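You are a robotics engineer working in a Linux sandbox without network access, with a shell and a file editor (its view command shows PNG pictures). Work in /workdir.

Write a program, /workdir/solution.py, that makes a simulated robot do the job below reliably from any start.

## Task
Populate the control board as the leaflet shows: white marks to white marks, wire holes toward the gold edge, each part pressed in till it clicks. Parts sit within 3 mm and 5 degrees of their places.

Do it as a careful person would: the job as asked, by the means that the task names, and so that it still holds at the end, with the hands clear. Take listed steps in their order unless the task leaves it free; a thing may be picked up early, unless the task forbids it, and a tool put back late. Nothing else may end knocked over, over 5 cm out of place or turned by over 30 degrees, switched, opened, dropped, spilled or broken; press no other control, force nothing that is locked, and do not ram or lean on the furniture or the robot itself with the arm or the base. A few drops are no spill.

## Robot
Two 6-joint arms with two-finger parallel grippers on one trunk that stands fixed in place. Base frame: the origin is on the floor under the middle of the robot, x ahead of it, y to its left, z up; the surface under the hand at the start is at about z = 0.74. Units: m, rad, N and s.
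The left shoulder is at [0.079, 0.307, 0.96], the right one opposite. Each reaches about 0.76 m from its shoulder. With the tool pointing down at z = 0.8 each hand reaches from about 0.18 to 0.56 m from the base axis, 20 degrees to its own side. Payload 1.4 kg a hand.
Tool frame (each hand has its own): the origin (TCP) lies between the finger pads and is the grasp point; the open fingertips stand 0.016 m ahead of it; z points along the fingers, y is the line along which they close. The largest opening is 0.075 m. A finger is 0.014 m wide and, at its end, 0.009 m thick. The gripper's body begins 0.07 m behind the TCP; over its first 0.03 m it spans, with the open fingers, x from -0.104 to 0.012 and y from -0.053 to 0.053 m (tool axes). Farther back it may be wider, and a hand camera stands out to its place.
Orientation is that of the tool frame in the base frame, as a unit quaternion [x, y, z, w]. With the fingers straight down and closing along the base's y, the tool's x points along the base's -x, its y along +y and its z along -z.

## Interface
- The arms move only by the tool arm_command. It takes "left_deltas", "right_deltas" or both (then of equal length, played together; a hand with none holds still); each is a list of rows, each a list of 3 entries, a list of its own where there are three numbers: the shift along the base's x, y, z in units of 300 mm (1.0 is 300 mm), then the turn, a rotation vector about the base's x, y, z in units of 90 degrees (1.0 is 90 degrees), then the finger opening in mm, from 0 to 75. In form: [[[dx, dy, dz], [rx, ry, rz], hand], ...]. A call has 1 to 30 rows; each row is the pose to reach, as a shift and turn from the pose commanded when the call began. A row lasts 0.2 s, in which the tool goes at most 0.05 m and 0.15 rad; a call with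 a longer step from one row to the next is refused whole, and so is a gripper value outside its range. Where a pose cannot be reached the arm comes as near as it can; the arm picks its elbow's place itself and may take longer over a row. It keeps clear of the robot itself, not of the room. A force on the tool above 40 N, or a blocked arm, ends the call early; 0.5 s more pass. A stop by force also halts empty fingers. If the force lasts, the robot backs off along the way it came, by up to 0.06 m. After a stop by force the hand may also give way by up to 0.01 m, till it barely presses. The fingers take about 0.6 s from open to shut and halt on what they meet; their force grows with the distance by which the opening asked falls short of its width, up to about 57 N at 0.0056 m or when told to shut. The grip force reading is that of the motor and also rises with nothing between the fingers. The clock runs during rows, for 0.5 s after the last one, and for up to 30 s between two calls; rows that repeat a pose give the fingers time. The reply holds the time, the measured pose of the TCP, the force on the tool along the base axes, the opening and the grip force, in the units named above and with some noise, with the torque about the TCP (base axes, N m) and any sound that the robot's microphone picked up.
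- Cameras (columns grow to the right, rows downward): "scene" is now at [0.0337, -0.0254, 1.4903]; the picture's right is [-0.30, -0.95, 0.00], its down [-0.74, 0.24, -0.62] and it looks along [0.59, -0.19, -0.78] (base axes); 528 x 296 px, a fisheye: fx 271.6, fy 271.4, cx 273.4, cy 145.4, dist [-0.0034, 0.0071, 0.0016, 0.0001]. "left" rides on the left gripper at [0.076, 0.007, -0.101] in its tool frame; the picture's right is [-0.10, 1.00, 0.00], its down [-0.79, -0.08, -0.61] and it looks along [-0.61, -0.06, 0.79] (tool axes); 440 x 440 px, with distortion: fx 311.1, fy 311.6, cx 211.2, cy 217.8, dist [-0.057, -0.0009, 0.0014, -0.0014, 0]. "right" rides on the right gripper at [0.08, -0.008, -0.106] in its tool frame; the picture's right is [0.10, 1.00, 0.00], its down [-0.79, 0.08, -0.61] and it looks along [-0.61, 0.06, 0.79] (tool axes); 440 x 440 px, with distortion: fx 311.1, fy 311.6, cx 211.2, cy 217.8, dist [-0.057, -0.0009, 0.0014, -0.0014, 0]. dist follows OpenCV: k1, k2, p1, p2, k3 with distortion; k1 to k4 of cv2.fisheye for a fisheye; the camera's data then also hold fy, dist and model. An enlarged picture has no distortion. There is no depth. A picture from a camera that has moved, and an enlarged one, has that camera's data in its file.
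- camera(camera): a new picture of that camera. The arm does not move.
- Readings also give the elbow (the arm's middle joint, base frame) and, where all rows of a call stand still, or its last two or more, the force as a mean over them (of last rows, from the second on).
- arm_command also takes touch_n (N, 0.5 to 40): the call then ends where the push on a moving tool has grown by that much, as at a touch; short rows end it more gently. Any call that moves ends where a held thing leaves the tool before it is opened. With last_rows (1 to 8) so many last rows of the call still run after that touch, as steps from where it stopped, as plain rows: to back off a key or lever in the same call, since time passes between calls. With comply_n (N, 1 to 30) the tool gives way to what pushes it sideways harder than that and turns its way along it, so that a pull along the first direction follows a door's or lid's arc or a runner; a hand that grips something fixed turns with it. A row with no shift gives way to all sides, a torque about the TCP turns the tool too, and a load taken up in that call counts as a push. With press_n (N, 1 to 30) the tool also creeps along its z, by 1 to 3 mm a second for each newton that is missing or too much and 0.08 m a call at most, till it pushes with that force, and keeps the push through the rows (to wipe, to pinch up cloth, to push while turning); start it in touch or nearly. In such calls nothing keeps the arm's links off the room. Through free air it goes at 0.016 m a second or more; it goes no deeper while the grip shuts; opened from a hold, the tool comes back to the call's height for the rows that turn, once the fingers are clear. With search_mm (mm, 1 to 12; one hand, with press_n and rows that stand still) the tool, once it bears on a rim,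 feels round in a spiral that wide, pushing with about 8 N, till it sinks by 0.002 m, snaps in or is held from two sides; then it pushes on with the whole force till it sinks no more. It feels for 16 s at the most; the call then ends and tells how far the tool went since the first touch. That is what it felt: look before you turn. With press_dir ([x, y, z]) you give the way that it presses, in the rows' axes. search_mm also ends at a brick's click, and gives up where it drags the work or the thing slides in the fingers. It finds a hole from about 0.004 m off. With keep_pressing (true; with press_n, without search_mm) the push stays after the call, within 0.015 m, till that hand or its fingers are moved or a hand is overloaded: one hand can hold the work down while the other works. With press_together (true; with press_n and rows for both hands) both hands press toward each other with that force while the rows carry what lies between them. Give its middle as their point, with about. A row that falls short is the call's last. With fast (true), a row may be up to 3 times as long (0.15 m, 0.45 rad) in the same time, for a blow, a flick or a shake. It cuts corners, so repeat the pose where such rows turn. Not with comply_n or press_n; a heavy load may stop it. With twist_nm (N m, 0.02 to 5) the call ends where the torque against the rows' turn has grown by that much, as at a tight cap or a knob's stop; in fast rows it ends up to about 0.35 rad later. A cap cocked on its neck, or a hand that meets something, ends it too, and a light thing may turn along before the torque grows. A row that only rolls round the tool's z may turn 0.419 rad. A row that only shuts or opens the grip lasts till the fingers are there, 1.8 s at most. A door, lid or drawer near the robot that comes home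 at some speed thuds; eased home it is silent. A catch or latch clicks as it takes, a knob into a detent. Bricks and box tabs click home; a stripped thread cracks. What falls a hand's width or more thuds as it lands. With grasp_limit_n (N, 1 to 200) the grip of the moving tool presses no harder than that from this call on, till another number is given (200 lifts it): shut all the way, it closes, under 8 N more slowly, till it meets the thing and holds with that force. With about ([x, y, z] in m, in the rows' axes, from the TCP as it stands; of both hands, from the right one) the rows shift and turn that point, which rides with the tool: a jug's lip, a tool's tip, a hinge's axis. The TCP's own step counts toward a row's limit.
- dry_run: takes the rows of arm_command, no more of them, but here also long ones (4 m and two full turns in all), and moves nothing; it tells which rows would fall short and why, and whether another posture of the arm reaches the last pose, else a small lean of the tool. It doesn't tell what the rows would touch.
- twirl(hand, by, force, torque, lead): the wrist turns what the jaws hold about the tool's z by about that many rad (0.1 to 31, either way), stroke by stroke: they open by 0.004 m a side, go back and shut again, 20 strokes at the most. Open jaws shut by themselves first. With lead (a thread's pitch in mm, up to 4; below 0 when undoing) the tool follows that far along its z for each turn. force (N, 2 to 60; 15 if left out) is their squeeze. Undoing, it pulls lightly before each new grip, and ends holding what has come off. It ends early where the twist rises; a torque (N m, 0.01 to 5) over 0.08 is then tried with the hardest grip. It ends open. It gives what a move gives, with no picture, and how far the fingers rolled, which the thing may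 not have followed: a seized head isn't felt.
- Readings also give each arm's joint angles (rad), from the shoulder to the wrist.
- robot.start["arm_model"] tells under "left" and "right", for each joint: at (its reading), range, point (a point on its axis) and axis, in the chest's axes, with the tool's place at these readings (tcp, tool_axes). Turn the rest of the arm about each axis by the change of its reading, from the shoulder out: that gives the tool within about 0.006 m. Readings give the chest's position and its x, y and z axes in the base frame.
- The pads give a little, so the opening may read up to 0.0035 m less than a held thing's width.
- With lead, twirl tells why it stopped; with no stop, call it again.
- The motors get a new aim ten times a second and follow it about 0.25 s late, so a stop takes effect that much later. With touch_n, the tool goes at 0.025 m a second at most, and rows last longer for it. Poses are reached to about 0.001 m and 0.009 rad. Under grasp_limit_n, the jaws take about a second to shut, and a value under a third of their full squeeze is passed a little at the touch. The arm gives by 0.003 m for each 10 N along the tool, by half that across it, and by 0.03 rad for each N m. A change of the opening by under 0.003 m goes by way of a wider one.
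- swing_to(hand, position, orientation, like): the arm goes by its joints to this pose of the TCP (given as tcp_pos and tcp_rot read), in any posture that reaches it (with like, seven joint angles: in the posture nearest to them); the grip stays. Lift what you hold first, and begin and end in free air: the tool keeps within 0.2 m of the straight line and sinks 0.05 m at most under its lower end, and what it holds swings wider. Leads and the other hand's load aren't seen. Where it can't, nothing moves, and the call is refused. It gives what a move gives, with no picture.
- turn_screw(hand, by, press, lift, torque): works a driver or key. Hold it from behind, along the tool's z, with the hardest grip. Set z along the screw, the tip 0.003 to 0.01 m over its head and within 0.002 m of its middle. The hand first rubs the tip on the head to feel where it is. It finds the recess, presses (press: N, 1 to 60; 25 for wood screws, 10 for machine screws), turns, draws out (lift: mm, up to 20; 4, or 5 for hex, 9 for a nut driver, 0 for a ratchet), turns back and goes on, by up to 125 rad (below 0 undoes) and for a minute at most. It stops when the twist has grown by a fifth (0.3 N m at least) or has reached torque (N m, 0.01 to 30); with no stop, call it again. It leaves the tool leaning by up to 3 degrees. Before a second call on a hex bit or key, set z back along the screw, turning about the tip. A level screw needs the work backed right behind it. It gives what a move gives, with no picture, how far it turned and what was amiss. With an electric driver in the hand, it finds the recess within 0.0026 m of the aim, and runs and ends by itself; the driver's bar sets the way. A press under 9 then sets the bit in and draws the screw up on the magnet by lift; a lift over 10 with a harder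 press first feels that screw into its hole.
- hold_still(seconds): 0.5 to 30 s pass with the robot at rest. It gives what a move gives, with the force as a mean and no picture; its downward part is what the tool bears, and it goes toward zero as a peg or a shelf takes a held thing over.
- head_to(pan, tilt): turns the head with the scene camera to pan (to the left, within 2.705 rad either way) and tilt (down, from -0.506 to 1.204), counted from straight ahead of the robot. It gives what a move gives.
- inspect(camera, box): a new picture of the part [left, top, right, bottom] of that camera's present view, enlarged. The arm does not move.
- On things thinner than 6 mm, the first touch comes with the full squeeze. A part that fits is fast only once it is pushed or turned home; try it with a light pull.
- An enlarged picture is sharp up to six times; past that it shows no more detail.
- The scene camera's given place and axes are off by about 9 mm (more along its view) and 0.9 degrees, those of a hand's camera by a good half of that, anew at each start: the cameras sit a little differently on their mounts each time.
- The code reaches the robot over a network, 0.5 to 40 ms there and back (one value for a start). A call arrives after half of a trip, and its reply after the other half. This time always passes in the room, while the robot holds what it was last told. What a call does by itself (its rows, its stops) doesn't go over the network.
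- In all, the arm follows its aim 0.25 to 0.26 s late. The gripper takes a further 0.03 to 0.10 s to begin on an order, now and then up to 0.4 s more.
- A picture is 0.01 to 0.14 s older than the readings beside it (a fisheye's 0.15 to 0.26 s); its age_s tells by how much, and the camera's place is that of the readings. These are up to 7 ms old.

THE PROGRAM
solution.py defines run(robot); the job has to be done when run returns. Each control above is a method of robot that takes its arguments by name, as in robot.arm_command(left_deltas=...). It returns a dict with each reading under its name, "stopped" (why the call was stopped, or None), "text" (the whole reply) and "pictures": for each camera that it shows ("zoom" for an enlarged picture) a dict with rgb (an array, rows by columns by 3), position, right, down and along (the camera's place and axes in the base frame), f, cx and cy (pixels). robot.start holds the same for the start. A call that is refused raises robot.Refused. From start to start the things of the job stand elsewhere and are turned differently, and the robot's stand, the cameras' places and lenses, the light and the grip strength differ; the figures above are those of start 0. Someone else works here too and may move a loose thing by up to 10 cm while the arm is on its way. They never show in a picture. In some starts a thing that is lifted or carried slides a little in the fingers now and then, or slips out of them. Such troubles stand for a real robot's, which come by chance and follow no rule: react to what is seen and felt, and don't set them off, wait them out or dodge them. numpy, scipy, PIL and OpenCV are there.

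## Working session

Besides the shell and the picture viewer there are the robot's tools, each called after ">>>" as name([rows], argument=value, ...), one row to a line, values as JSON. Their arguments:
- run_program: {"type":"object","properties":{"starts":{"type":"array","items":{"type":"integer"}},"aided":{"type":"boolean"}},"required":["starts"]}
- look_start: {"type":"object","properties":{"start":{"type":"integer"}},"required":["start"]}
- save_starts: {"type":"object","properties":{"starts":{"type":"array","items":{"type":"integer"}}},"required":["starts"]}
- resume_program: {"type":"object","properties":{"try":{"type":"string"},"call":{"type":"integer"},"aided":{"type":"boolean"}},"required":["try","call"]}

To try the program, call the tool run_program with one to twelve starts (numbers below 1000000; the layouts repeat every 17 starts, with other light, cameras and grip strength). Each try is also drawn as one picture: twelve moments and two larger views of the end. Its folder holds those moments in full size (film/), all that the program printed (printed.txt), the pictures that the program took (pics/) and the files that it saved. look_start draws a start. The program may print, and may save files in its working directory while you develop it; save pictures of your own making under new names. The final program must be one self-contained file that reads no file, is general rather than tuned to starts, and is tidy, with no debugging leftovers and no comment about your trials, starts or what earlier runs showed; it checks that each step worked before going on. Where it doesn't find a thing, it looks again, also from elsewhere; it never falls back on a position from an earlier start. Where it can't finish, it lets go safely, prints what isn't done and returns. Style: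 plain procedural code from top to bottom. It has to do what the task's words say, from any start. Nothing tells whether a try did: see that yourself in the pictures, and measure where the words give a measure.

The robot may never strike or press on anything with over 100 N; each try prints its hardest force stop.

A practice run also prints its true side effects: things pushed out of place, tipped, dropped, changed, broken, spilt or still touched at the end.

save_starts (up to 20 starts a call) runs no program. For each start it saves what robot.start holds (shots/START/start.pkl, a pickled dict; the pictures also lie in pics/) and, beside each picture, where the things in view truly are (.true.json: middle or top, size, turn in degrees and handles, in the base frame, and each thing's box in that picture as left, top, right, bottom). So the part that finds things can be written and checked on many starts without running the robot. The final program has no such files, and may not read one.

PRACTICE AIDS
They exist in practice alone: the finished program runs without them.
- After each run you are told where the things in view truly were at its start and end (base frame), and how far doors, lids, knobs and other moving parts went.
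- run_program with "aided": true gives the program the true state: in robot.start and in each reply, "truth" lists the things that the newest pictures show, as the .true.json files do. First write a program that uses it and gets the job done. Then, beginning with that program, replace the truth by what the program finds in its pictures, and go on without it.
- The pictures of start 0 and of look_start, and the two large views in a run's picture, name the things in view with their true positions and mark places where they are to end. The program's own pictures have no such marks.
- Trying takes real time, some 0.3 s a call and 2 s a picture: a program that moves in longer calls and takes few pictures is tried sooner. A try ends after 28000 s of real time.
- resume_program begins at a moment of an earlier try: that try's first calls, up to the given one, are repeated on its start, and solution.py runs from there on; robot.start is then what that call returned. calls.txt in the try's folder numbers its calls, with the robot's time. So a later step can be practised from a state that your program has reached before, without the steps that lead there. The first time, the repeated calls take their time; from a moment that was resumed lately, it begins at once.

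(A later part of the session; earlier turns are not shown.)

```bash
cd /workdir && cat src/40_room.py src/50_plan.py
```

```text
# ---------------------------------------------------------------- room for the gripper

MAP_CORNER, MAP_CELLS = np.array([-0.5, -0.85]), (1000, 1700)


def along(corners, step):
    corners = np.array(corners, float)
    return np.vstack([np.linspace(a, b, int(np.ceil(norm(b - a) / step)), endpoint=False)
                      for a, b in zip(corners, corners[1:])] + [corners[-1:]])


def gripper_points():
    """Points on the gripper: x, y, z with the fingers shut, the finger they ride on, and which swollen map they use."""
    tips = [(x, y * s, z, s, 0) for x, z in along([(6.5, -12), (6.5, 15.5), (-7.5, 15.5), (-36, 1)], 4.7)
            for y in (1.5, 6.5, 11.5) for s in (1, -1)]
    roots = [(x, y * s, z, s, 1) for edge in ([(-40, -3), (-95, -48)], [(3, -20), (3, -70)]) for x, z in along(edge, 12)
             for y in (5, 12 - z / 5) for s in (1, -1)]
    body = [(x, y, -70, 0, 3) for x in np.linspace(-97, 5, 6) for y in (-46, -23, 0, 23, 46)]
    camera = [(x, y, z, 0, 3) for x, z in ((25, -112), (45, -112), (70, -106), (90, -103), (99, -115), (90, -133)) for y in (-10, 10)]
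    wrist = [(x, y, z, 0, 3) for z in (-120, -160, -200) for x, y in ((-80, 0), (-8, 0), (-44, 36), (-44, -36))]
    return np.array(tips + roots + body + camera + wrist) * [0.001, 0.001, 0.001, 1, 1]


GRIPPER = gripper_points()
SLACK = 0.035 * np.maximum(norm(GRIPPER[:, :3:2] - [0, 0.0155]) - 0.008, 0)


def map_heights(but=None):
    """Map the height of all that is known, but for one thing, swollen sideways by 2, 5, 8, ... mm."""
    heights = np.full(MAP_CELLS, -0.2, np.float32)
    heights[round((-0.152 - MAP_CORNER[0]) * 1000):] = TABLE
    things = S["fixed"] + S["loose"] + [{"name": name, "T": T} for name, T in [*SOCKETS.values(), ("trunk", S["base"])]]
    hulls = [apply(thing["T"], hull) for thing in things if thing is not but for hull in SHAPES[thing["name"]]["hulls"]]
    for hull in sorted(hulls, key=lambda hull: hull[:, 2].max()):
        cells = cv2.convexHull(np.int32((hull[:, 1::-1] - MAP_CORNER[::-1]) * 16000))
        cv2.fillConvexPoly(heights, cells, hull[:, 2].max(), shift=4)
    maps = [cv2.dilate(heights, np.ones((3, 3)))]
    for _ in range(5):
        maps.append(cv2.dilate(maps[-1], cv2.getStructuringElement(cv2.MORPH_ELLIPSE, (7, 7))))
    S["heights"] = np.array(maps)


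def height_under(points, swell):
    cells = np.int32((points[..., :2] - MAP_CORNER) * 1000 + 0.5)
    return S["heights"].take((swell * MAP_CELLS[0] + cells[..., 0]) * MAP_CELLS[1] + cells[..., 1], mode="clip")


def clearance(T, width, swell=0, slack=1):
    """How far the gripper at the poses T (n, 4, 4), with its fingers this far apart, stays over the bench."""
    local = np.c_[GRIPPER[:, :3], np.ones(len(GRIPPER)), GRIPPER[:, 3] / 2].astype(np.float32)
    frames = np.concatenate([T[:, :3], T[:, :3, 1:2] * np.reshape(width, (-1, 1, 1))], 2).astype(np.float32)
    points = local @ frames.transpose(0, 2, 1)
    return (points[..., 2] - slack * SLACK - height_under(points, GRIPPER[:, 4].astype(int) + swell)).min(1)


# ---------------------------------------------------------------- moving the arms

def command(hand, moves, **options):
    """Play moves (turn, shift), each counted from the pose that the arm was last told."""
    rows = [[(d[3:] / 0.3).tolist(), (d[:3] / (np.pi / 2)).tolist(), S[hand]["opening"]] for d in np.array(moves, float)]
    return call("arm_command", **{hand + "_deltas": rows}, **options)


def follow(hand, q):
    """Lead the arm through these joint angles, easing in and out; tells whether it got through."""
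    q = along(q, 0.02)
    poses = [forward(hand, angles)[0] for angles in q]
    steps = np.array([np.zeros(6)] + [gap(A, B) for A, B in zip(poses, poses[1:])])
    time = np.cumsum(np.maximum(norm(steps[:, :3]) / 0.135, norm(steps[:, 3:]) / 0.04))
    paces = np.minimum(1, 0.4 * np.arange(1, time[-1] + 4))
    paces = np.cumsum(np.minimum(paces, paces[::-1]))
    poses = poses[:1] + [forward(hand, [np.interp(t, time, angles) for angles in q.T])[0] for t in paces / paces[-1] * time[-1]]
    for first in range(0, len(poses) - 1, 30):
        if command(hand, [gap(poses[first], T) for T in poses[first + 1:first + 31]])["stopped"]:
            return False
    return True


def lifted(hand, q, level):
    """The joint angles with the tool raised to at least this level: straight up if it can, or else by the shoulder."""
    T = tool_at(hand, q)
    rise = max(0, level - T[2, 3])
    if room(hand, raised(T, rise)) > 0.02:
        return joints_for(hand, raised(T, rise))
    return q - np.eye(6)[1] * rise / max(0.2, norm((T[:3, 3] - apply(S[hand]["base"], [0.06, 0.3 * SIDE[hand], 0]))[:2]))


def path_clearance(hand, q):
    poses = np.array([tool_at(hand, angles) for angles in along(q, 0.05)])
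    least = clearance(poses, S[hand]["opening"] / 1000, 2).min()
    if S[hand]["held"]:
        corners = apply(inv(S[hand]["held"]["grasp"]), SHAPES[S[hand]["held"]["name"]]["corners"][::3])
        points = corners @ poses[:, :3, :3].transpose(0, 2, 1) + poses[:, None, :3, 3]
        least = min(least, (points[..., 2] - height_under(points, 3)).min())
    return least


def travel(hand, T, margin=0.012):
    """Go to T by the lowest clear way: up, across and down."""
    for _ in range(3):
        ends, paths = [joints(hand), joints_for(hand, T)], []
        lowest = min(tool(hand)[2, 3], T[2, 3])
        for level in lowest + np.arange(0, 0.2, 0.015):
            for between in ([], [np.array([ends[0][0] / 2 + ends[1][0] / 2, 0.4, 1.8, 1.2, 1.57, ends[0][5] / 2 + ends[1][5] / 2])]):
                path = [lifted(hand, q, level) for q in [ends[0], *between, ends[1]]]
                paths.append((path_clearance(hand, path), path))
                if paths[-1][0] > margin:
                    break
            if paths[-1][0] > margin:
                break
        if follow(hand, [ends[0], *max(paths, key=lambda path: path[0])[1], ends[1]]):
            return True
    return False


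def glide(hand, T, step=0.015, **options):
    """Go straight from where the tool is measured to T."""
    d = gap(forward(hand, joints(hand))[0], as_read(hand, T))
    count = int(np.clip(np.ceil(max(norm(d[3:]) / step, norm(d[:3]) / 0.07)), 1, 30))
    return command(hand, [d * (i + 1) / count for i in range(count)], **options)


def settle(hand, T, tolerance=0.0005, tries=6):
    """Correct the tool's pose till it is measured at T; gives how far off it remains."""
    for _ in range(tries):
        miss = gap(tool(hand), T)
        if norm(miss * [0, 0, 0, 1, 1, 0.5]) < tolerance and norm(miss[:3]) < 25 * tolerance:
            break
        glide(hand, T)
    return norm(gap(tool(hand), T)[3:5])


def set_fingers(hand, millimetres, **options):
    S[hand]["opening"] = float(np.clip(millimetres, 0, 75))
    return command(hand, [np.zeros(6)], **options)


def park(hand):
    """Take the arm aside, out of the other's way and out of the scene camera's view of the table."""
    side = SIDE[hand]
    q = backward(hand, pose([0.14, side * 0.56, 1.0]) @ turn(Z, side * 75) @ DOWN)
    if norm(joints(hand) - q) > 0.15:
        if "heights" in S:
            travel(hand, tool_at(hand, q))
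        else:
            follow(hand, [joints(hand), q])


# ---------------------------------------------------------------- grasps
# A grasp is the tool's pose in the part's frame.

# The boxes on which the fingers may lie (mm): the axes along which they may close, the box's size, the height of its
# middle, its turn about x (degrees) and what it costs to use it.
GRIPS = {"long chip": [((0, 1), (15.8, 51.6, 6), 7, 0, 0)], "short chip": [((0, 1), (15.8, 36.4, 6), 7, 0, 0)],
         "capacitor": [((0,), (18, 18, 16), 23, 0, 0), ((0,), (18, 18, 16), 26, 0, 0), ((0,), (18, 18, 16), 34, 0, 0.1)],
         "relay": [((0, 1), (21, 28, 24), 17.5, 0, 0)],
         "fuse": [((0, 1), (6, 19, 9), 15.5, 0, 0), ((1,), (6, 20, 19), 10, 90, 1),
                  ((1,), (6, 26, 8), 10, 50, 3), ((1,), (6, 26, 8), 10, -50, 3)],
         "grey plug": [((0, 1), (15, 22.3, 15), 14.5, 0, 0)], "green plug": [((0, 1), (15, 32.5, 15), 14.5, 0, 0)],
         "spacer": [((0,), (12, 12, 17.8), 12.9, 0, 0)], "display": [((0, 1), (28, 62, 9), 6.1, 0, 0)]}
PAD = np.array([(x, 0, z) for x in np.linspace(-7.5, 6.5, 15) for z in np.linspace(0.5, 15.5, 16)])
REGRASP = 3


@functools.cache
def grasps_of(name):
    """All grasps of a part, with their widths and how much worse each is than a deep one."""
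    found = []
    for axes, size, height, twist, flaw in GRIPS.get(name) or GRIPS[kind(name)]:
        for axis, quarter in itertools.product(axes, range(4)):
            closing = np.eye(3)[axis]
            down = rot(closing * quarter * np.pi / 2) @ -Z
            extent = abs(down @ size)
            for sign, tilt, share in itertools.product((1, -1), range(-55, 56, 5), (1, 0.75, 0.6)):
                depth, z = share * min(extent - 0.6, 16), rot(closing * np.radians(tilt)) @ down
                if name in ROUND and quarter % 2 and depth < extent / 2 + 2:
                    continue
                R = np.c_[np.cross(sign * closing, z), sign * closing, z]
                pad = PAD @ R.T
                sunk = pad @ down - (pad @ down).max() + depth
                shift = down * (sunk[sunk > 0].mean() - extent / 2) - pad[sunk > 0].mean(0)
                found.append((at(0, 0, height) @ turn(X, twist) @ pose(shift / 1000, R), size[axis] / 1000,
                              flaw + (1.5 + 3 * (extent < 7 and kind(name) == "fuse")) * (1 - share) + 0.4 * (size[axis] > 35)))
    return [np.array(column) for column in zip(*found)]


def alike(name, T, grasped):
    """The poses (..., k, 4, 4) that look the same as T, as far as that makes a difference to a grasp or a placing."""
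    step = 15 if name in ROUND else 360 if grasped else SYMMETRY.get(kind(name), 360)
    return np.asarray(T)[..., None, :, :] @ np.array([turn(Z, degrees) for degrees in range(0, 360, step)])


def tightness(T, widths):
    """0 where the gripper has room to spare, 1 where it has little, 4 where it barely fits, and else infinite."""
    costs, tight = np.zeros(len(T)), np.arange(len(T))
    for cost, less, swell, slack in ((1, 0, 1, 1), (4, 0, 0, 1), (np.inf, 0.0035, 0, 0)):
        tight = tight[clearance(T[tight], widths[tight] - less, swell, slack) < 0.0002]
        costs[tight] = cost
    return costs


def pose_costs(hand, poses, grasps, widths, exact=False):
    """What it costs (n, m) to hold a part at each of the poses with each of the grasps; infinite where it can't be."""
    up = poses[:, 2, :3]
    costs = np.full((len(poses), len(grasps)), np.inf)
    i, j = np.nonzero((abs(up @ grasps[:, :3, 1].T) < 0.2) & (up @ grasps[:, :3, 2].T < -0.5))
    T = poses[i] @ grasps[j]
    free = np.minimum(room(hand, T), room(hand, raised(T, 0.03)) + 0.02)
    i, j, T, free = (values[free > 0.04] for values in (i, j, T, free))
    for first in range(0, len(T), 4000):
        k = slice(first, first + 4000)
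        costs[i[k], j[k]] = (0.8 * tightness(T[k], widths[j[k]]) + 1.5 * (1 + T[k, 2, 2]) + 20 * T[k, 2, 1] ** 2
                             + (2 + exact) * np.maximum(0, 1 - free[k] / 0.3) ** 2)
    return costs


def blade_angle(grasps):
    """How far (degrees) a held part's underside points from along the fingers toward the camera's side."""
    return np.degrees(np.arctan2(-grasps[..., 2, 0], -grasps[..., 2, 2]))


def can_pivot(name, grasps):
    pad = grasps[..., :3, 3] + 0.0125 * grasps[..., :3, 2]
    return (kind(name) == "fuse") & (abs(blade_angle(grasps) - 80) < 46) & (abs(grasps[..., 1, 1]) > 0.9) & (pad[..., 2] > 0.012)


def after_pivot(hand, goal):
    """The cost of seating a fuse after a pivot, and the best angle of its blades."""
    grasps, widths, flaws = grasps_of("fuse")
    costs = pose_costs(hand, alike("fuse", goal, False), grasps, widths, True).min(0) + flaws
    costs[(abs(blade_angle(grasps) - 25) > 21) | (widths < 0.01)] = np.inf
    return costs.min(), blade_angle(grasps[costs.argmin()])


def seating_costs(hand, name, goal, grasps, widths):
    """What it costs to seat a part from each grasp, with a pivot in the fingers where that helps."""
    costs = pose_costs(hand, alike(name, goal, False), grasps, widths, True).min(0)
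    if can_pivot(name, grasps).any():
        costs = np.where(can_pivot(name, grasps), np.minimum(costs, 1 + after_pivot(hand, goal)[0]), costs)
    return costs


def layovers(name, up):
    """Poses in which a part can rest on free table to be gripped anew; up is its present upward axis."""
    body, faces = SHAPES[name], RESTS[kind(name)]
    spots = np.array([(x, y, TABLE) for x in np.arange(-0.1, 0.24, 0.02) for y in np.arange(-0.5, 0.5, 0.02)])
    ring = np.array([(r * np.cos(a), r * np.sin(a), 0) for r in np.linspace(0, body["radius"], 4) for a in np.arange(16) * np.pi / 8])
    spots = spots[(abs(height_under(spots[:, None] + ring, 4) - TABLE) < 0.001).all(1)]
    crowd = (height_under(spots[:, None] + ring * 0.07 / body["radius"], 5) > TABLE + 0.001).mean(1)
    chosen = []
    for spot in spots[np.argsort(crowd + 1.5 * abs(spots[:, 1] - S["base"][1, 3]) + 2 * abs(spots[:, 0] - S["base"][0, 3] - 0.42))]:
        if len(chosen) < 20 and all(norm(spot - other) > 0.07 for other in chosen):
            chosen.append(spot)
    if name == "capacitor":
        faces = (3,)
    elif resting(name, faces[0])[2, :3] @ up > 0.7 or kind(name) == "fuse" and abs(up[0]) > 0.7:
        faces = faces[:1]
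    return np.array([pose(spot) @ turn(Z, yaw) @ resting(name, face) for spot in chosen for face in faces
                     for yaw in range(0, 360, 360 if name in ROUND and face in (0, 5) else 30)])


def leaning(name, T):
    """The poses (..., k, 4, 4) in which a part may be let go to come to rest at T: a capacitor may lean on an end."""
    leans = [np.eye(4)] + [at(0, -9, end) @ turn(X, degrees * (1 if end else -1)) @ at(0, 9, -end)
                           for end in (0, 46) for degrees in (15, 30, 42) if name == "capacitor"]
    return np.asarray(T)[..., None, :, :] @ np.array(leans)


def holding_costs(hand, name, poses, grasps, widths):
    poses = alike(name, poses, True)
    return pose_costs(hand, poses.reshape(-1, 4, 4), grasps, widths).reshape(*poses.shape[:2], -1).min(1)


def ways_on(name, goal, up):
    """Layovers, the cost of finishing from each, and for each hand the cost of finishing from each grasp."""
    grasps, widths, flaws = grasps_of(name)
    stops = layovers(name, up)
    holding = np.array([holding_costs(hand, name, stops, grasps, widths) for hand in SIDE])
    onward = np.array([seating_costs(hand, name, goal, grasps, widths) for hand in SIDE])
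    for _ in range(3):
        rest = REGRASP + (holding + (onward + flaws)[:, None]).min((0, 2))
        onward = np.minimum(onward, (holding + rest[:, None]).min(1))
    return stops, rest, onward


def toppling_costs(name, grasps):
    """What it costs to lay a capacitor down from a grasp that doesn't let it lie level; other parts can't be."""
    slant = np.minimum(abs(blade_angle(grasps) + 38), abs(blade_angle(grasps) - 142))
    return np.where((slant < 41) & (name == "capacitor"), REGRASP + 0.5 + slant / 30, np.inf)


def reachable(hand, T):
    """Ask the robot whether the arm would get to T without meeting its own body."""
    start, q = forward(hand, joints(hand))[0], joints_for(hand, T)
    path = [*np.linspace(joints(hand), lifted(hand, q, 0.2), 6)[1:], lifted(hand, q, T[2, 3] + 0.04), q]
    moves = [gap(start, forward(hand, angles)[0]) for angles in path]
    rows = [[(d[3:] / 0.3).tolist(), (d[:3] / (np.pi / 2)).tolist(), S[hand]["opening"]] for d in moves]
    return f"{len(rows)} (" not in call("dry_run", **{hand + "_deltas": rows})["text"]


def grasp_choices(thing, goal):
    """The ways to take a loose part on toward its goal, the best first: cost, hand, the tool's pose and the width."""
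    name = thing["name"]
    map_heights(but=thing)
    grasps, widths, flaws = grasps_of(name)
    poses = alike(name, thing["T"], True)
    picking = np.array([pose_costs(hand, poses, grasps, widths) + flaws for hand in SIDE])
    onward = np.array([seating_costs(hand, name, goal, grasps, widths) for hand in SIDE])
    costs = picking + np.minimum(onward, toppling_costs(name, grasps))[:, None]
    if costs.min() > REGRASP + 1 + 3 * (name == "capacitor"):
        costs = np.minimum(costs, picking + ways_on(name, goal, thing["T"][2, :3])[2][:, None])
    order = np.unravel_index(np.argsort(costs, axis=None)[:40], costs.shape)
    return [(costs[h, k, g], list(SIDE)[h], poses[k] @ grasps[g], widths[g]) for h, k, g in zip(*order) if costs[h, k, g] < np.inf]
```

```bash
cd /workdir && cat src/60_pick.py src/70_seat.py src/80_run.py dev/hook.py dev/lg.py
```

```text
# ---------------------------------------------------------------- taking a part

NEARBY = np.diag([0.008, 0.008, 0.1, 0.003, 0.003, 0.0015]) ** 2


def look_over():
    """One sharp picture of the whole bench from the head, with both arms out of the way."""
    for hand in SIDE:
        park(hand)
    return stitched([zoom("scene", [x, y, TABLE], 0.19) for x in (-0.03, 0.21) for y in (-0.42, -0.14, 0.14, 0.42)])


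def seen_from_hand(hand, thing):
    """How the hand's camera finds a loose part moved from where it was noted (a shift and a turn about z), or None."""
    name, point = thing["name"], middle_of(thing)
    view = zoom(hand, point, SHAPES[name]["radius"] + 0.02)
    view["screens"] = finger_screens(hand) + screens([other for other in S["loose"] + S["fixed"] if other is not thing])
    spun = lambda degrees: pose(point) @ turn(Z, degrees) @ pose(-point)
    score, T = locate(view, name, point, 0.009, [spun(degrees) @ thing["T"] for degrees in (0, -12, 12)], NEARBY)
    if kind(name) in ("chip", "plug"):
        other, U = locate(view, name, point, 0.009, [spun(180) @ thing["T"]], NEARBY)
        score, T = (other, U) if other > score + 0.04 else (score, T)
    yaw = 0 if name in ROUND and abs(T[2, 2]) > 0.9 else np.degrees(gap(thing["T"], T)[2])
    dbg("seen", name, score=score, shift=(apply(T, SHAPES[name]["middle"]) - point) * 1e3, yaw=yaw, draw=(view, name, T))
    return pose(apply(T, SHAPES[name]["middle"]) - point) @ spun(yaw) if score > 0.62 else None


def tip_height(T):
    return apply(T, [[-0.0075, 0, 0.0155], [0.0065, 0, 0.0155]])[:, 2].min() - TABLE


def lower(hand, T, force=7):
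    """Go down to T unless something is touched on the way; gives the height left."""
    for _ in range(2):
        before = tool(hand)[2, 3]
        stopped = glide(hand, T, 0.004, touch_n=force)["stopped"]
        if not stopped or tool(hand)[2, 3] - T[2, 3] < 0.005 or before - tool(hand)[2, 3] < 0.001:
            break
    return tool(hand)[2, 3] - T[2, 3]


def holds(hand):
    """Whether the fingers still stand as far apart as the part is wide."""
    return -0.0045 < S["now"][hand + "_finger_gap"] - S[hand]["held"]["width"] < 0.0025


def pick(hand, thing, T, width):
    """Grip a loose part with the tool at T and lift it; tells whether the hand holds it."""
    name, top = thing["name"], apply(thing["T"], SHAPES[thing["name"]]["corners"])[:, 2].max() - TABLE
    spare = {0: 9, 1: 5}.get(tightness(T[None], np.array([width]))[0], 3)
    above = top - tip_height(T)
    set_fingers(hand, 1000 * width + 25)
    if not travel(hand, raised(T, above + 0.025)):
        return False
    moved = seen_from_hand(hand, thing)
    if moved is None:
        return False
    if norm(apply(moved, middle_of(thing)) - middle_of(thing)) > 0.009 or norm(rotvec(moved[:3, :3])) > 0.2:
        thing["T"] = raised(moved @ thing["T"], thing["T"][2, 3] - (moved @ thing["T"])[2, 3])
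        return False
    spot, height, T = moved @ thing["T"], tip_height(T), moved @ T
    S[hand]["opening"] = min(75, 1000 * width + spare)
    glide(hand, raised(T, above + 0.004))
    settle(hand, raised(T, above + 0.004), 0.0002 * spare)
    if height < 0.008 and clearance(T[None], width, 0, 0)[0] > tip_height(T) - 0.001:
        left = lower(hand, raised(T, -height - 0.004)) - 0.004
        dbg("table", left=left * 1e3)
        if abs(left) < 0.0035:
            spot, T = raised(spot, left), raised(T, left)
        glide(hand, T)
    else:
        lower(hand, T)
    dbg("down", miss=gap(T, tool(hand)) * 1e3)
    if tool(hand)[2, 3] - T[2, 3] < min(0.004, above / 2):
        set_fingers(hand, 0, grasp_limit_n=200)
        grasp = inv(spot) @ tool(hand)
        grasp = pose(grasp[:3, 3] - grasp[:3, 1] * (grasp[:3, 1] @ (grasp[:3, 3] - SHAPES[name]["middle"])), (inv(spot) @ T)[:3, :3])
        S[hand]["held"] = {"name": name, "grasp": grasp, "width": width}
        dbg("shut", gap=S["now"][hand + "_finger_gap"] * 1e3, width=width * 1e3)
        if not holds(hand):
            let_go(hand)
    glide(hand, raised(tool(hand), 0.035), 0.008)
    return bool(S[hand]["held"]) and holds(hand)


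def let_go(hand, spare=5):
    set_fingers(hand, 1000 * S["now"][hand + "_finger_gap"] + spare + 1)
    S[hand]["held"] = None


def measure_grasp(hand):
    """Measure in a picture how the part lies in the fingers; gives how well the picture bears it out."""
    held = S[hand]["held"]
    body, prior = SHAPES[held["name"]], inv(held["grasp"])
    view = zoom(hand, apply(tool(hand) @ prior, body["middle"]), body["radius"] + 0.008)
    view["T"] = S[hand]["mount"]
    view["screens"] = [(finger, inv(tool(hand)) @ T, margin) for finger, T, margin in finger_screens(hand)]
    doubt, fits = np.diag([0.015, 0.15, 0.015, 0.004, 0.0006, 0.004]) ** 2, []
    for pitch, x, z in itertools.product((0, -15, 15), (0, -4, 4), (0, 4)):
        start = at(x, 0, 10 + z) @ turn(Y, pitch) @ at(0, 0, -10) @ prior
        T, cover, score = fit_shape(view, body, start, doubt, (6, 3, 2, 1), prior)
        d = gap(prior, T)
        fits.append((score - 0.01 * np.sqrt(d @ np.linalg.solve(doubt, d)), T))
    score, T = max(fits, key=lambda fit: fit[0])
    dbg("grasp", score=score, change=gap(prior, T) * 1e3, draw=(view, held["name"], T))
    held["grasp"] = inv(T)
    return score


def held_pose(hand):
    return tool(hand) @ inv(S[hand]["held"]["grasp"])


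def put_down(hand, goal):
    """Set the held part on the table where it can best be gripped anew; gives the thing as it should lie, or None."""
    held = S[hand]["held"]
    name = held["name"]
    stops, rest, _ = ways_on(name, goal, held_pose(hand)[2, :3])
    poses = alike(name, leaning(name, stops), False)
    costs = pose_costs(hand, poses.reshape(-1, 4, 4), held["grasp"][None], np.array([held["width"]])).reshape(poses.shape[:3])
    costs += rest[:, None, None] + 2 * abs(poses[..., 2, 2]) * (name == "capacitor")
    for index in np.argsort(costs, axis=None)[:20]:
        choice = np.unravel_index(index, costs.shape)
        T = poses[choice] @ held["grasp"]
        if costs[choice] < np.inf and reachable(hand, T):
            break
    else:
        return None
    dbg("layover", cost=costs[choice], at=stops[choice[0]][:3, 3] * 1e3, lean=choice[1])
    if not travel(hand, raised(T, 0.012)) or not holds(hand):
        return None
    left = lower(hand, raised(T, -0.005), 4)
    dbg("set down", left=left * 1e3 - 5)
    let_go(hand, 6)
    glide(hand, raised(tool(hand), 0.03), 0.008)
    return {"name": name, "T": stops[choice[0]]}


# ---------------------------------------------------------------- seating a part

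def entry_height(name):
    """How far over its seat a part is clear of its socket."""
    return 0.0145 if name == "capacitor" else 0.006 if kind(name) in ("chip", "relay") else 0.008


def seating_pose(hand, goal):
    """The goal as it suits the held part best, or None if it can't be seated from this grasp."""
    held = S[hand]["held"]
    poses = alike(held["name"], goal, False)
    if held["name"] in ROUND:
        twist = np.degrees(np.arctan2(held["grasp"][1, 1], held["grasp"][0, 1]))
        poses = poses @ turn(Z, -twist)
    costs = pose_costs(hand, poses, held["grasp"][None], np.array([held["width"]]), True)[:, 0]
    return poses[costs.argmin()] if costs.min() < np.inf else None


def insert(hand, goal):
    held = S[hand]["held"]
    name = held["name"]
    entry = entry_height(name)
    travel(hand, raised(goal @ held["grasp"], entry + 0.008))
    dbg("board", ok=sight_board(hand, apply(goal, SHAPES[name]["middle"]) * [0.8, 0.8, 0], 0.06))
    measure_grasp(hand)
    T = goal @ held["grasp"]
    dbg("settled", off=settle(hand, raised(T, entry + 0.002), 0.0003) * 1e3, miss=gap(raised(T, entry + 0.002), tool(hand)) * 1e3)
    truth_check(hand, goal)
    left = lower(hand, raised(T, -0.002), 6)
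    dbg("lowered", left=left * 1e3 - 2, miss=gap(T, tool(hand)) * 1e3, sound=sounds())
    truth_check(hand, goal)
    for force in (8, 15, 25):
        command(hand, [np.zeros(6)] * 5, press_n=force, press_dir=[0, 0, -1])
        dbg("pressed", force=force, miss=gap(T, tool(hand)) * 1e3, felt=np.array(S["now"][hand + "_ft_force"]), sound=sounds())
        if sounds():
            break
    let_go(hand)
    glide(hand, raised(tool(hand), 0.03), 0.008)
    truth_check(hand, goal, name)
    return True


# ---------------------------------------------------------------- the job

def prepare(robot):
    """Find the board and all that is on the bench, and calibrate both arms; tells whether that worked."""
    set_up(robot)
    for hand in SIDE:
        park(hand)
    S["base"] = find_board()
    if S["base"] is None:
        return False
    for hand in SIDE:
        S[hand]["base"] = S["base"]
    view = look_over()
    leaflet = find_leaflet(view)
    S["fixed"] += [{"name": "leaflet", "T": leaflet}] * (leaflet is not None)
    S["fixed"] += survey(view, ["capacitor rack", "fuse rack"])
    S["loose"] = survey(view, [step[0] for step in JOB])
    map_heights()
    for hand in SIDE:
        if not learn_arm(hand):
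            return False
        park(hand)
        dbg("learnt", hand, n=len(S[hand]["views"]), fit=S[hand]["fit"] * 1e3)
    S["base"] = pose(np.mean([apply(S[hand]["base"], CHEST) for hand in SIDE], 0) - CHEST)
    return True


def place(name, goal):
    for attempt in range(5):
        choices = sorted([(*choice, thing) for thing in S["loose"] if thing["name"] == name
                          for choice in grasp_choices(thing, goal)], key=lambda choice: choice[0])
        for cost, hand, T, width, thing in choices:
            if reachable(hand, T):
                break
        else:
            return False
        dbg("choice", hand, cost=cost, tilt=np.degrees(np.arctan2(T[2, 0], -T[2, 2])), width=width * 1e3)
        map_heights()
        park("left" if hand == "right" else "right")
        map_heights(but=thing)
        if not pick(hand, thing, T, width):
            continue
        S["loose"] = [other for other in S["loose"] if other is not thing]
        seat = seating_pose(hand, goal)
        if seat is not None:
            return insert(hand, seat)
        thing = put_down(hand, goal)
        if thing:
            S["loose"].append(thing)
    return False


def run(robot):
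    if not prepare(robot):
        print("Not done: the board could not be seen well enough to work on it.")
        return
    for name, socket_name, seat in JOB:
        goal = SOCKETS[socket_name][1] @ seat
        dbg("=====", name)
        if skip(name):
            continue
        if place(name, goal):
            S["fixed"].append({"name": name, "T": goal})

# ======== development logging (not part of the final program)
import pickle, time, os, traceback
LOG = []
_call = call
def call(name, **k):
    t = time.time()
    r = _call(name, **k)
    e = {a: b for a, b in r.items() if a != "pictures"}
    e["pics"] = {c: {a: b for a, b in p.items() if a != "rgb"} for c, p in r.get("pictures", {}).items()}
    e.update(name=name, args=k, real=time.time() - t, n=len(LOG) + 1, tag=S.get("tag"), scene=S["scene"],
             arms={h: {a: (b.copy() if hasattr(b, "copy") else b) for a, b in S[h].items() if a != "views"} for h in SIDE if h in S})
    LOG.append(e)
    return r
def note(**k):
    LOG[-1].setdefault("note", {}).update(k)
def snapshot():
    return pickle.dumps({k: v for k, v in S.items() if k not in ("robot", "now")})
_run = run
def run(robot):
    np.set_printoptions(precision=2, suppress=True, linewidth=200)
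    try:
        _run(robot)
    except Exception:
        print(traceback.format_exc())
    finally:
        pickle.dump({"start": {a: b for a, b in robot.start.items() if a != "pictures"}, "log": LOG, "S": snapshot()}, open("log.pkl", "wb"))
SHOTS = []
def dbg(tag, *a, draw=None, **k):
    def f(v): return "%.2f" % v if isinstance(v, (float, np.floating)) else str(np.round(v, 1)) if isinstance(v, np.ndarray) else str(v)
    line = " ".join([str(len(LOG)), tag, *map(str, a), *(n + "=" + f(v) for n, v in k.items())])
    if draw is not None:
        view, name, T = draw
        im = cv2.resize(np.ascontiguousarray(view["rgb"][..., ::-1]), None, fx=1.5, fy=1.5)
        for p in project(view, outline(view, SHAPES[name], T)[0]): cv2.circle(im, tuple(np.int32(((p + 0.5) * 1.5 - 0.5) * 16).tolist()), 12, (0, 0, 255), -1, cv2.LINE_AA, 4)
        cv2.imwrite("d%04d_%s.jpg" % (len(LOG), tag), im)
    open("dbg.txt", "a").write(line + "\n")
def sounds():
    return [l for l in S["now"]["text"].split("\n") if "sound" in l.lower() or "click" in l.lower() or "thud" in l.lower()]
def truth_check(hand, goal, name=None):
    if "truth" not in S["robot"].start: return
    est = goal if name else held_pose(hand); name = name or S[hand]["held"]["name"]
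    call("camera", camera=hand); tr = LOG[-1].get("truth", [])
    B = np.r_[np.round((-S["base"][:2, 3] - [0.34, 0.02]) / 0.05) * 0.05 + [0.34, 0.02], 0.756]; m = apply(est, SHAPES[name]["middle"])
    t = min(tr, key=lambda t: norm(np.array(t["centre"]) - B - m), default=None)
    if t: dbg("   truth", t["name"], off_est=(np.array(t["centre"]) - B - m) * 1e3, off_goal=(np.array(t["centre"]) - B - apply(goal, SHAPES[name]["middle"])) * 1e3, yaw=t.get("yaw"))
def skip(name): return kind(name) in SKIP
SKIP = ["fuse", "spacer", "display", "plug", "relay"]
exec(open('/workdir/dev/vis.py').read())
def rawload(run): return pickle.load(open(glob.glob('/workdir/runs/'+run)[0]+'/log.pkl','rb'))
def trace(run,a,b):
    L=rawload(run)['log']; prev={}
    for e in L:
        if 'left_tcp_pos' in e:
            for h in SIDE:
                k=h+'_deltas'
                if k in e['args'] and e['name']=='arm_command' and a<=e['n']<=b:
                    r=e['args'][k]; d=np.array(r[-1][0])*300; got=(np.array(e[h+'_tcp_pos'])-prev[h])*1e3
                    extra=[l for l in e['text'].split('\n') if not any(l.startswith(x) for x in('time','left','right','chest','head'))]
                    print(e['n'],h[0],'t=%.1f'%e['time'],'rows',len(r),'asked',np.round(d,1),'got',np.round(got,1),'F',e[h+'_ft_force'],'gap %.1f'%(e[h+'_finger_gap']*1e3),{x:y for x,y in e['args'].items() if x!=k} or '',' | '.join(x[:150] for x in extra))
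                prev[h]=np.array(e[h+'_tcp_pos'])
if __name__=='__main__': trace(sys.argv[1],int(sys.argv[2]),int(sys.argv[3]))
```

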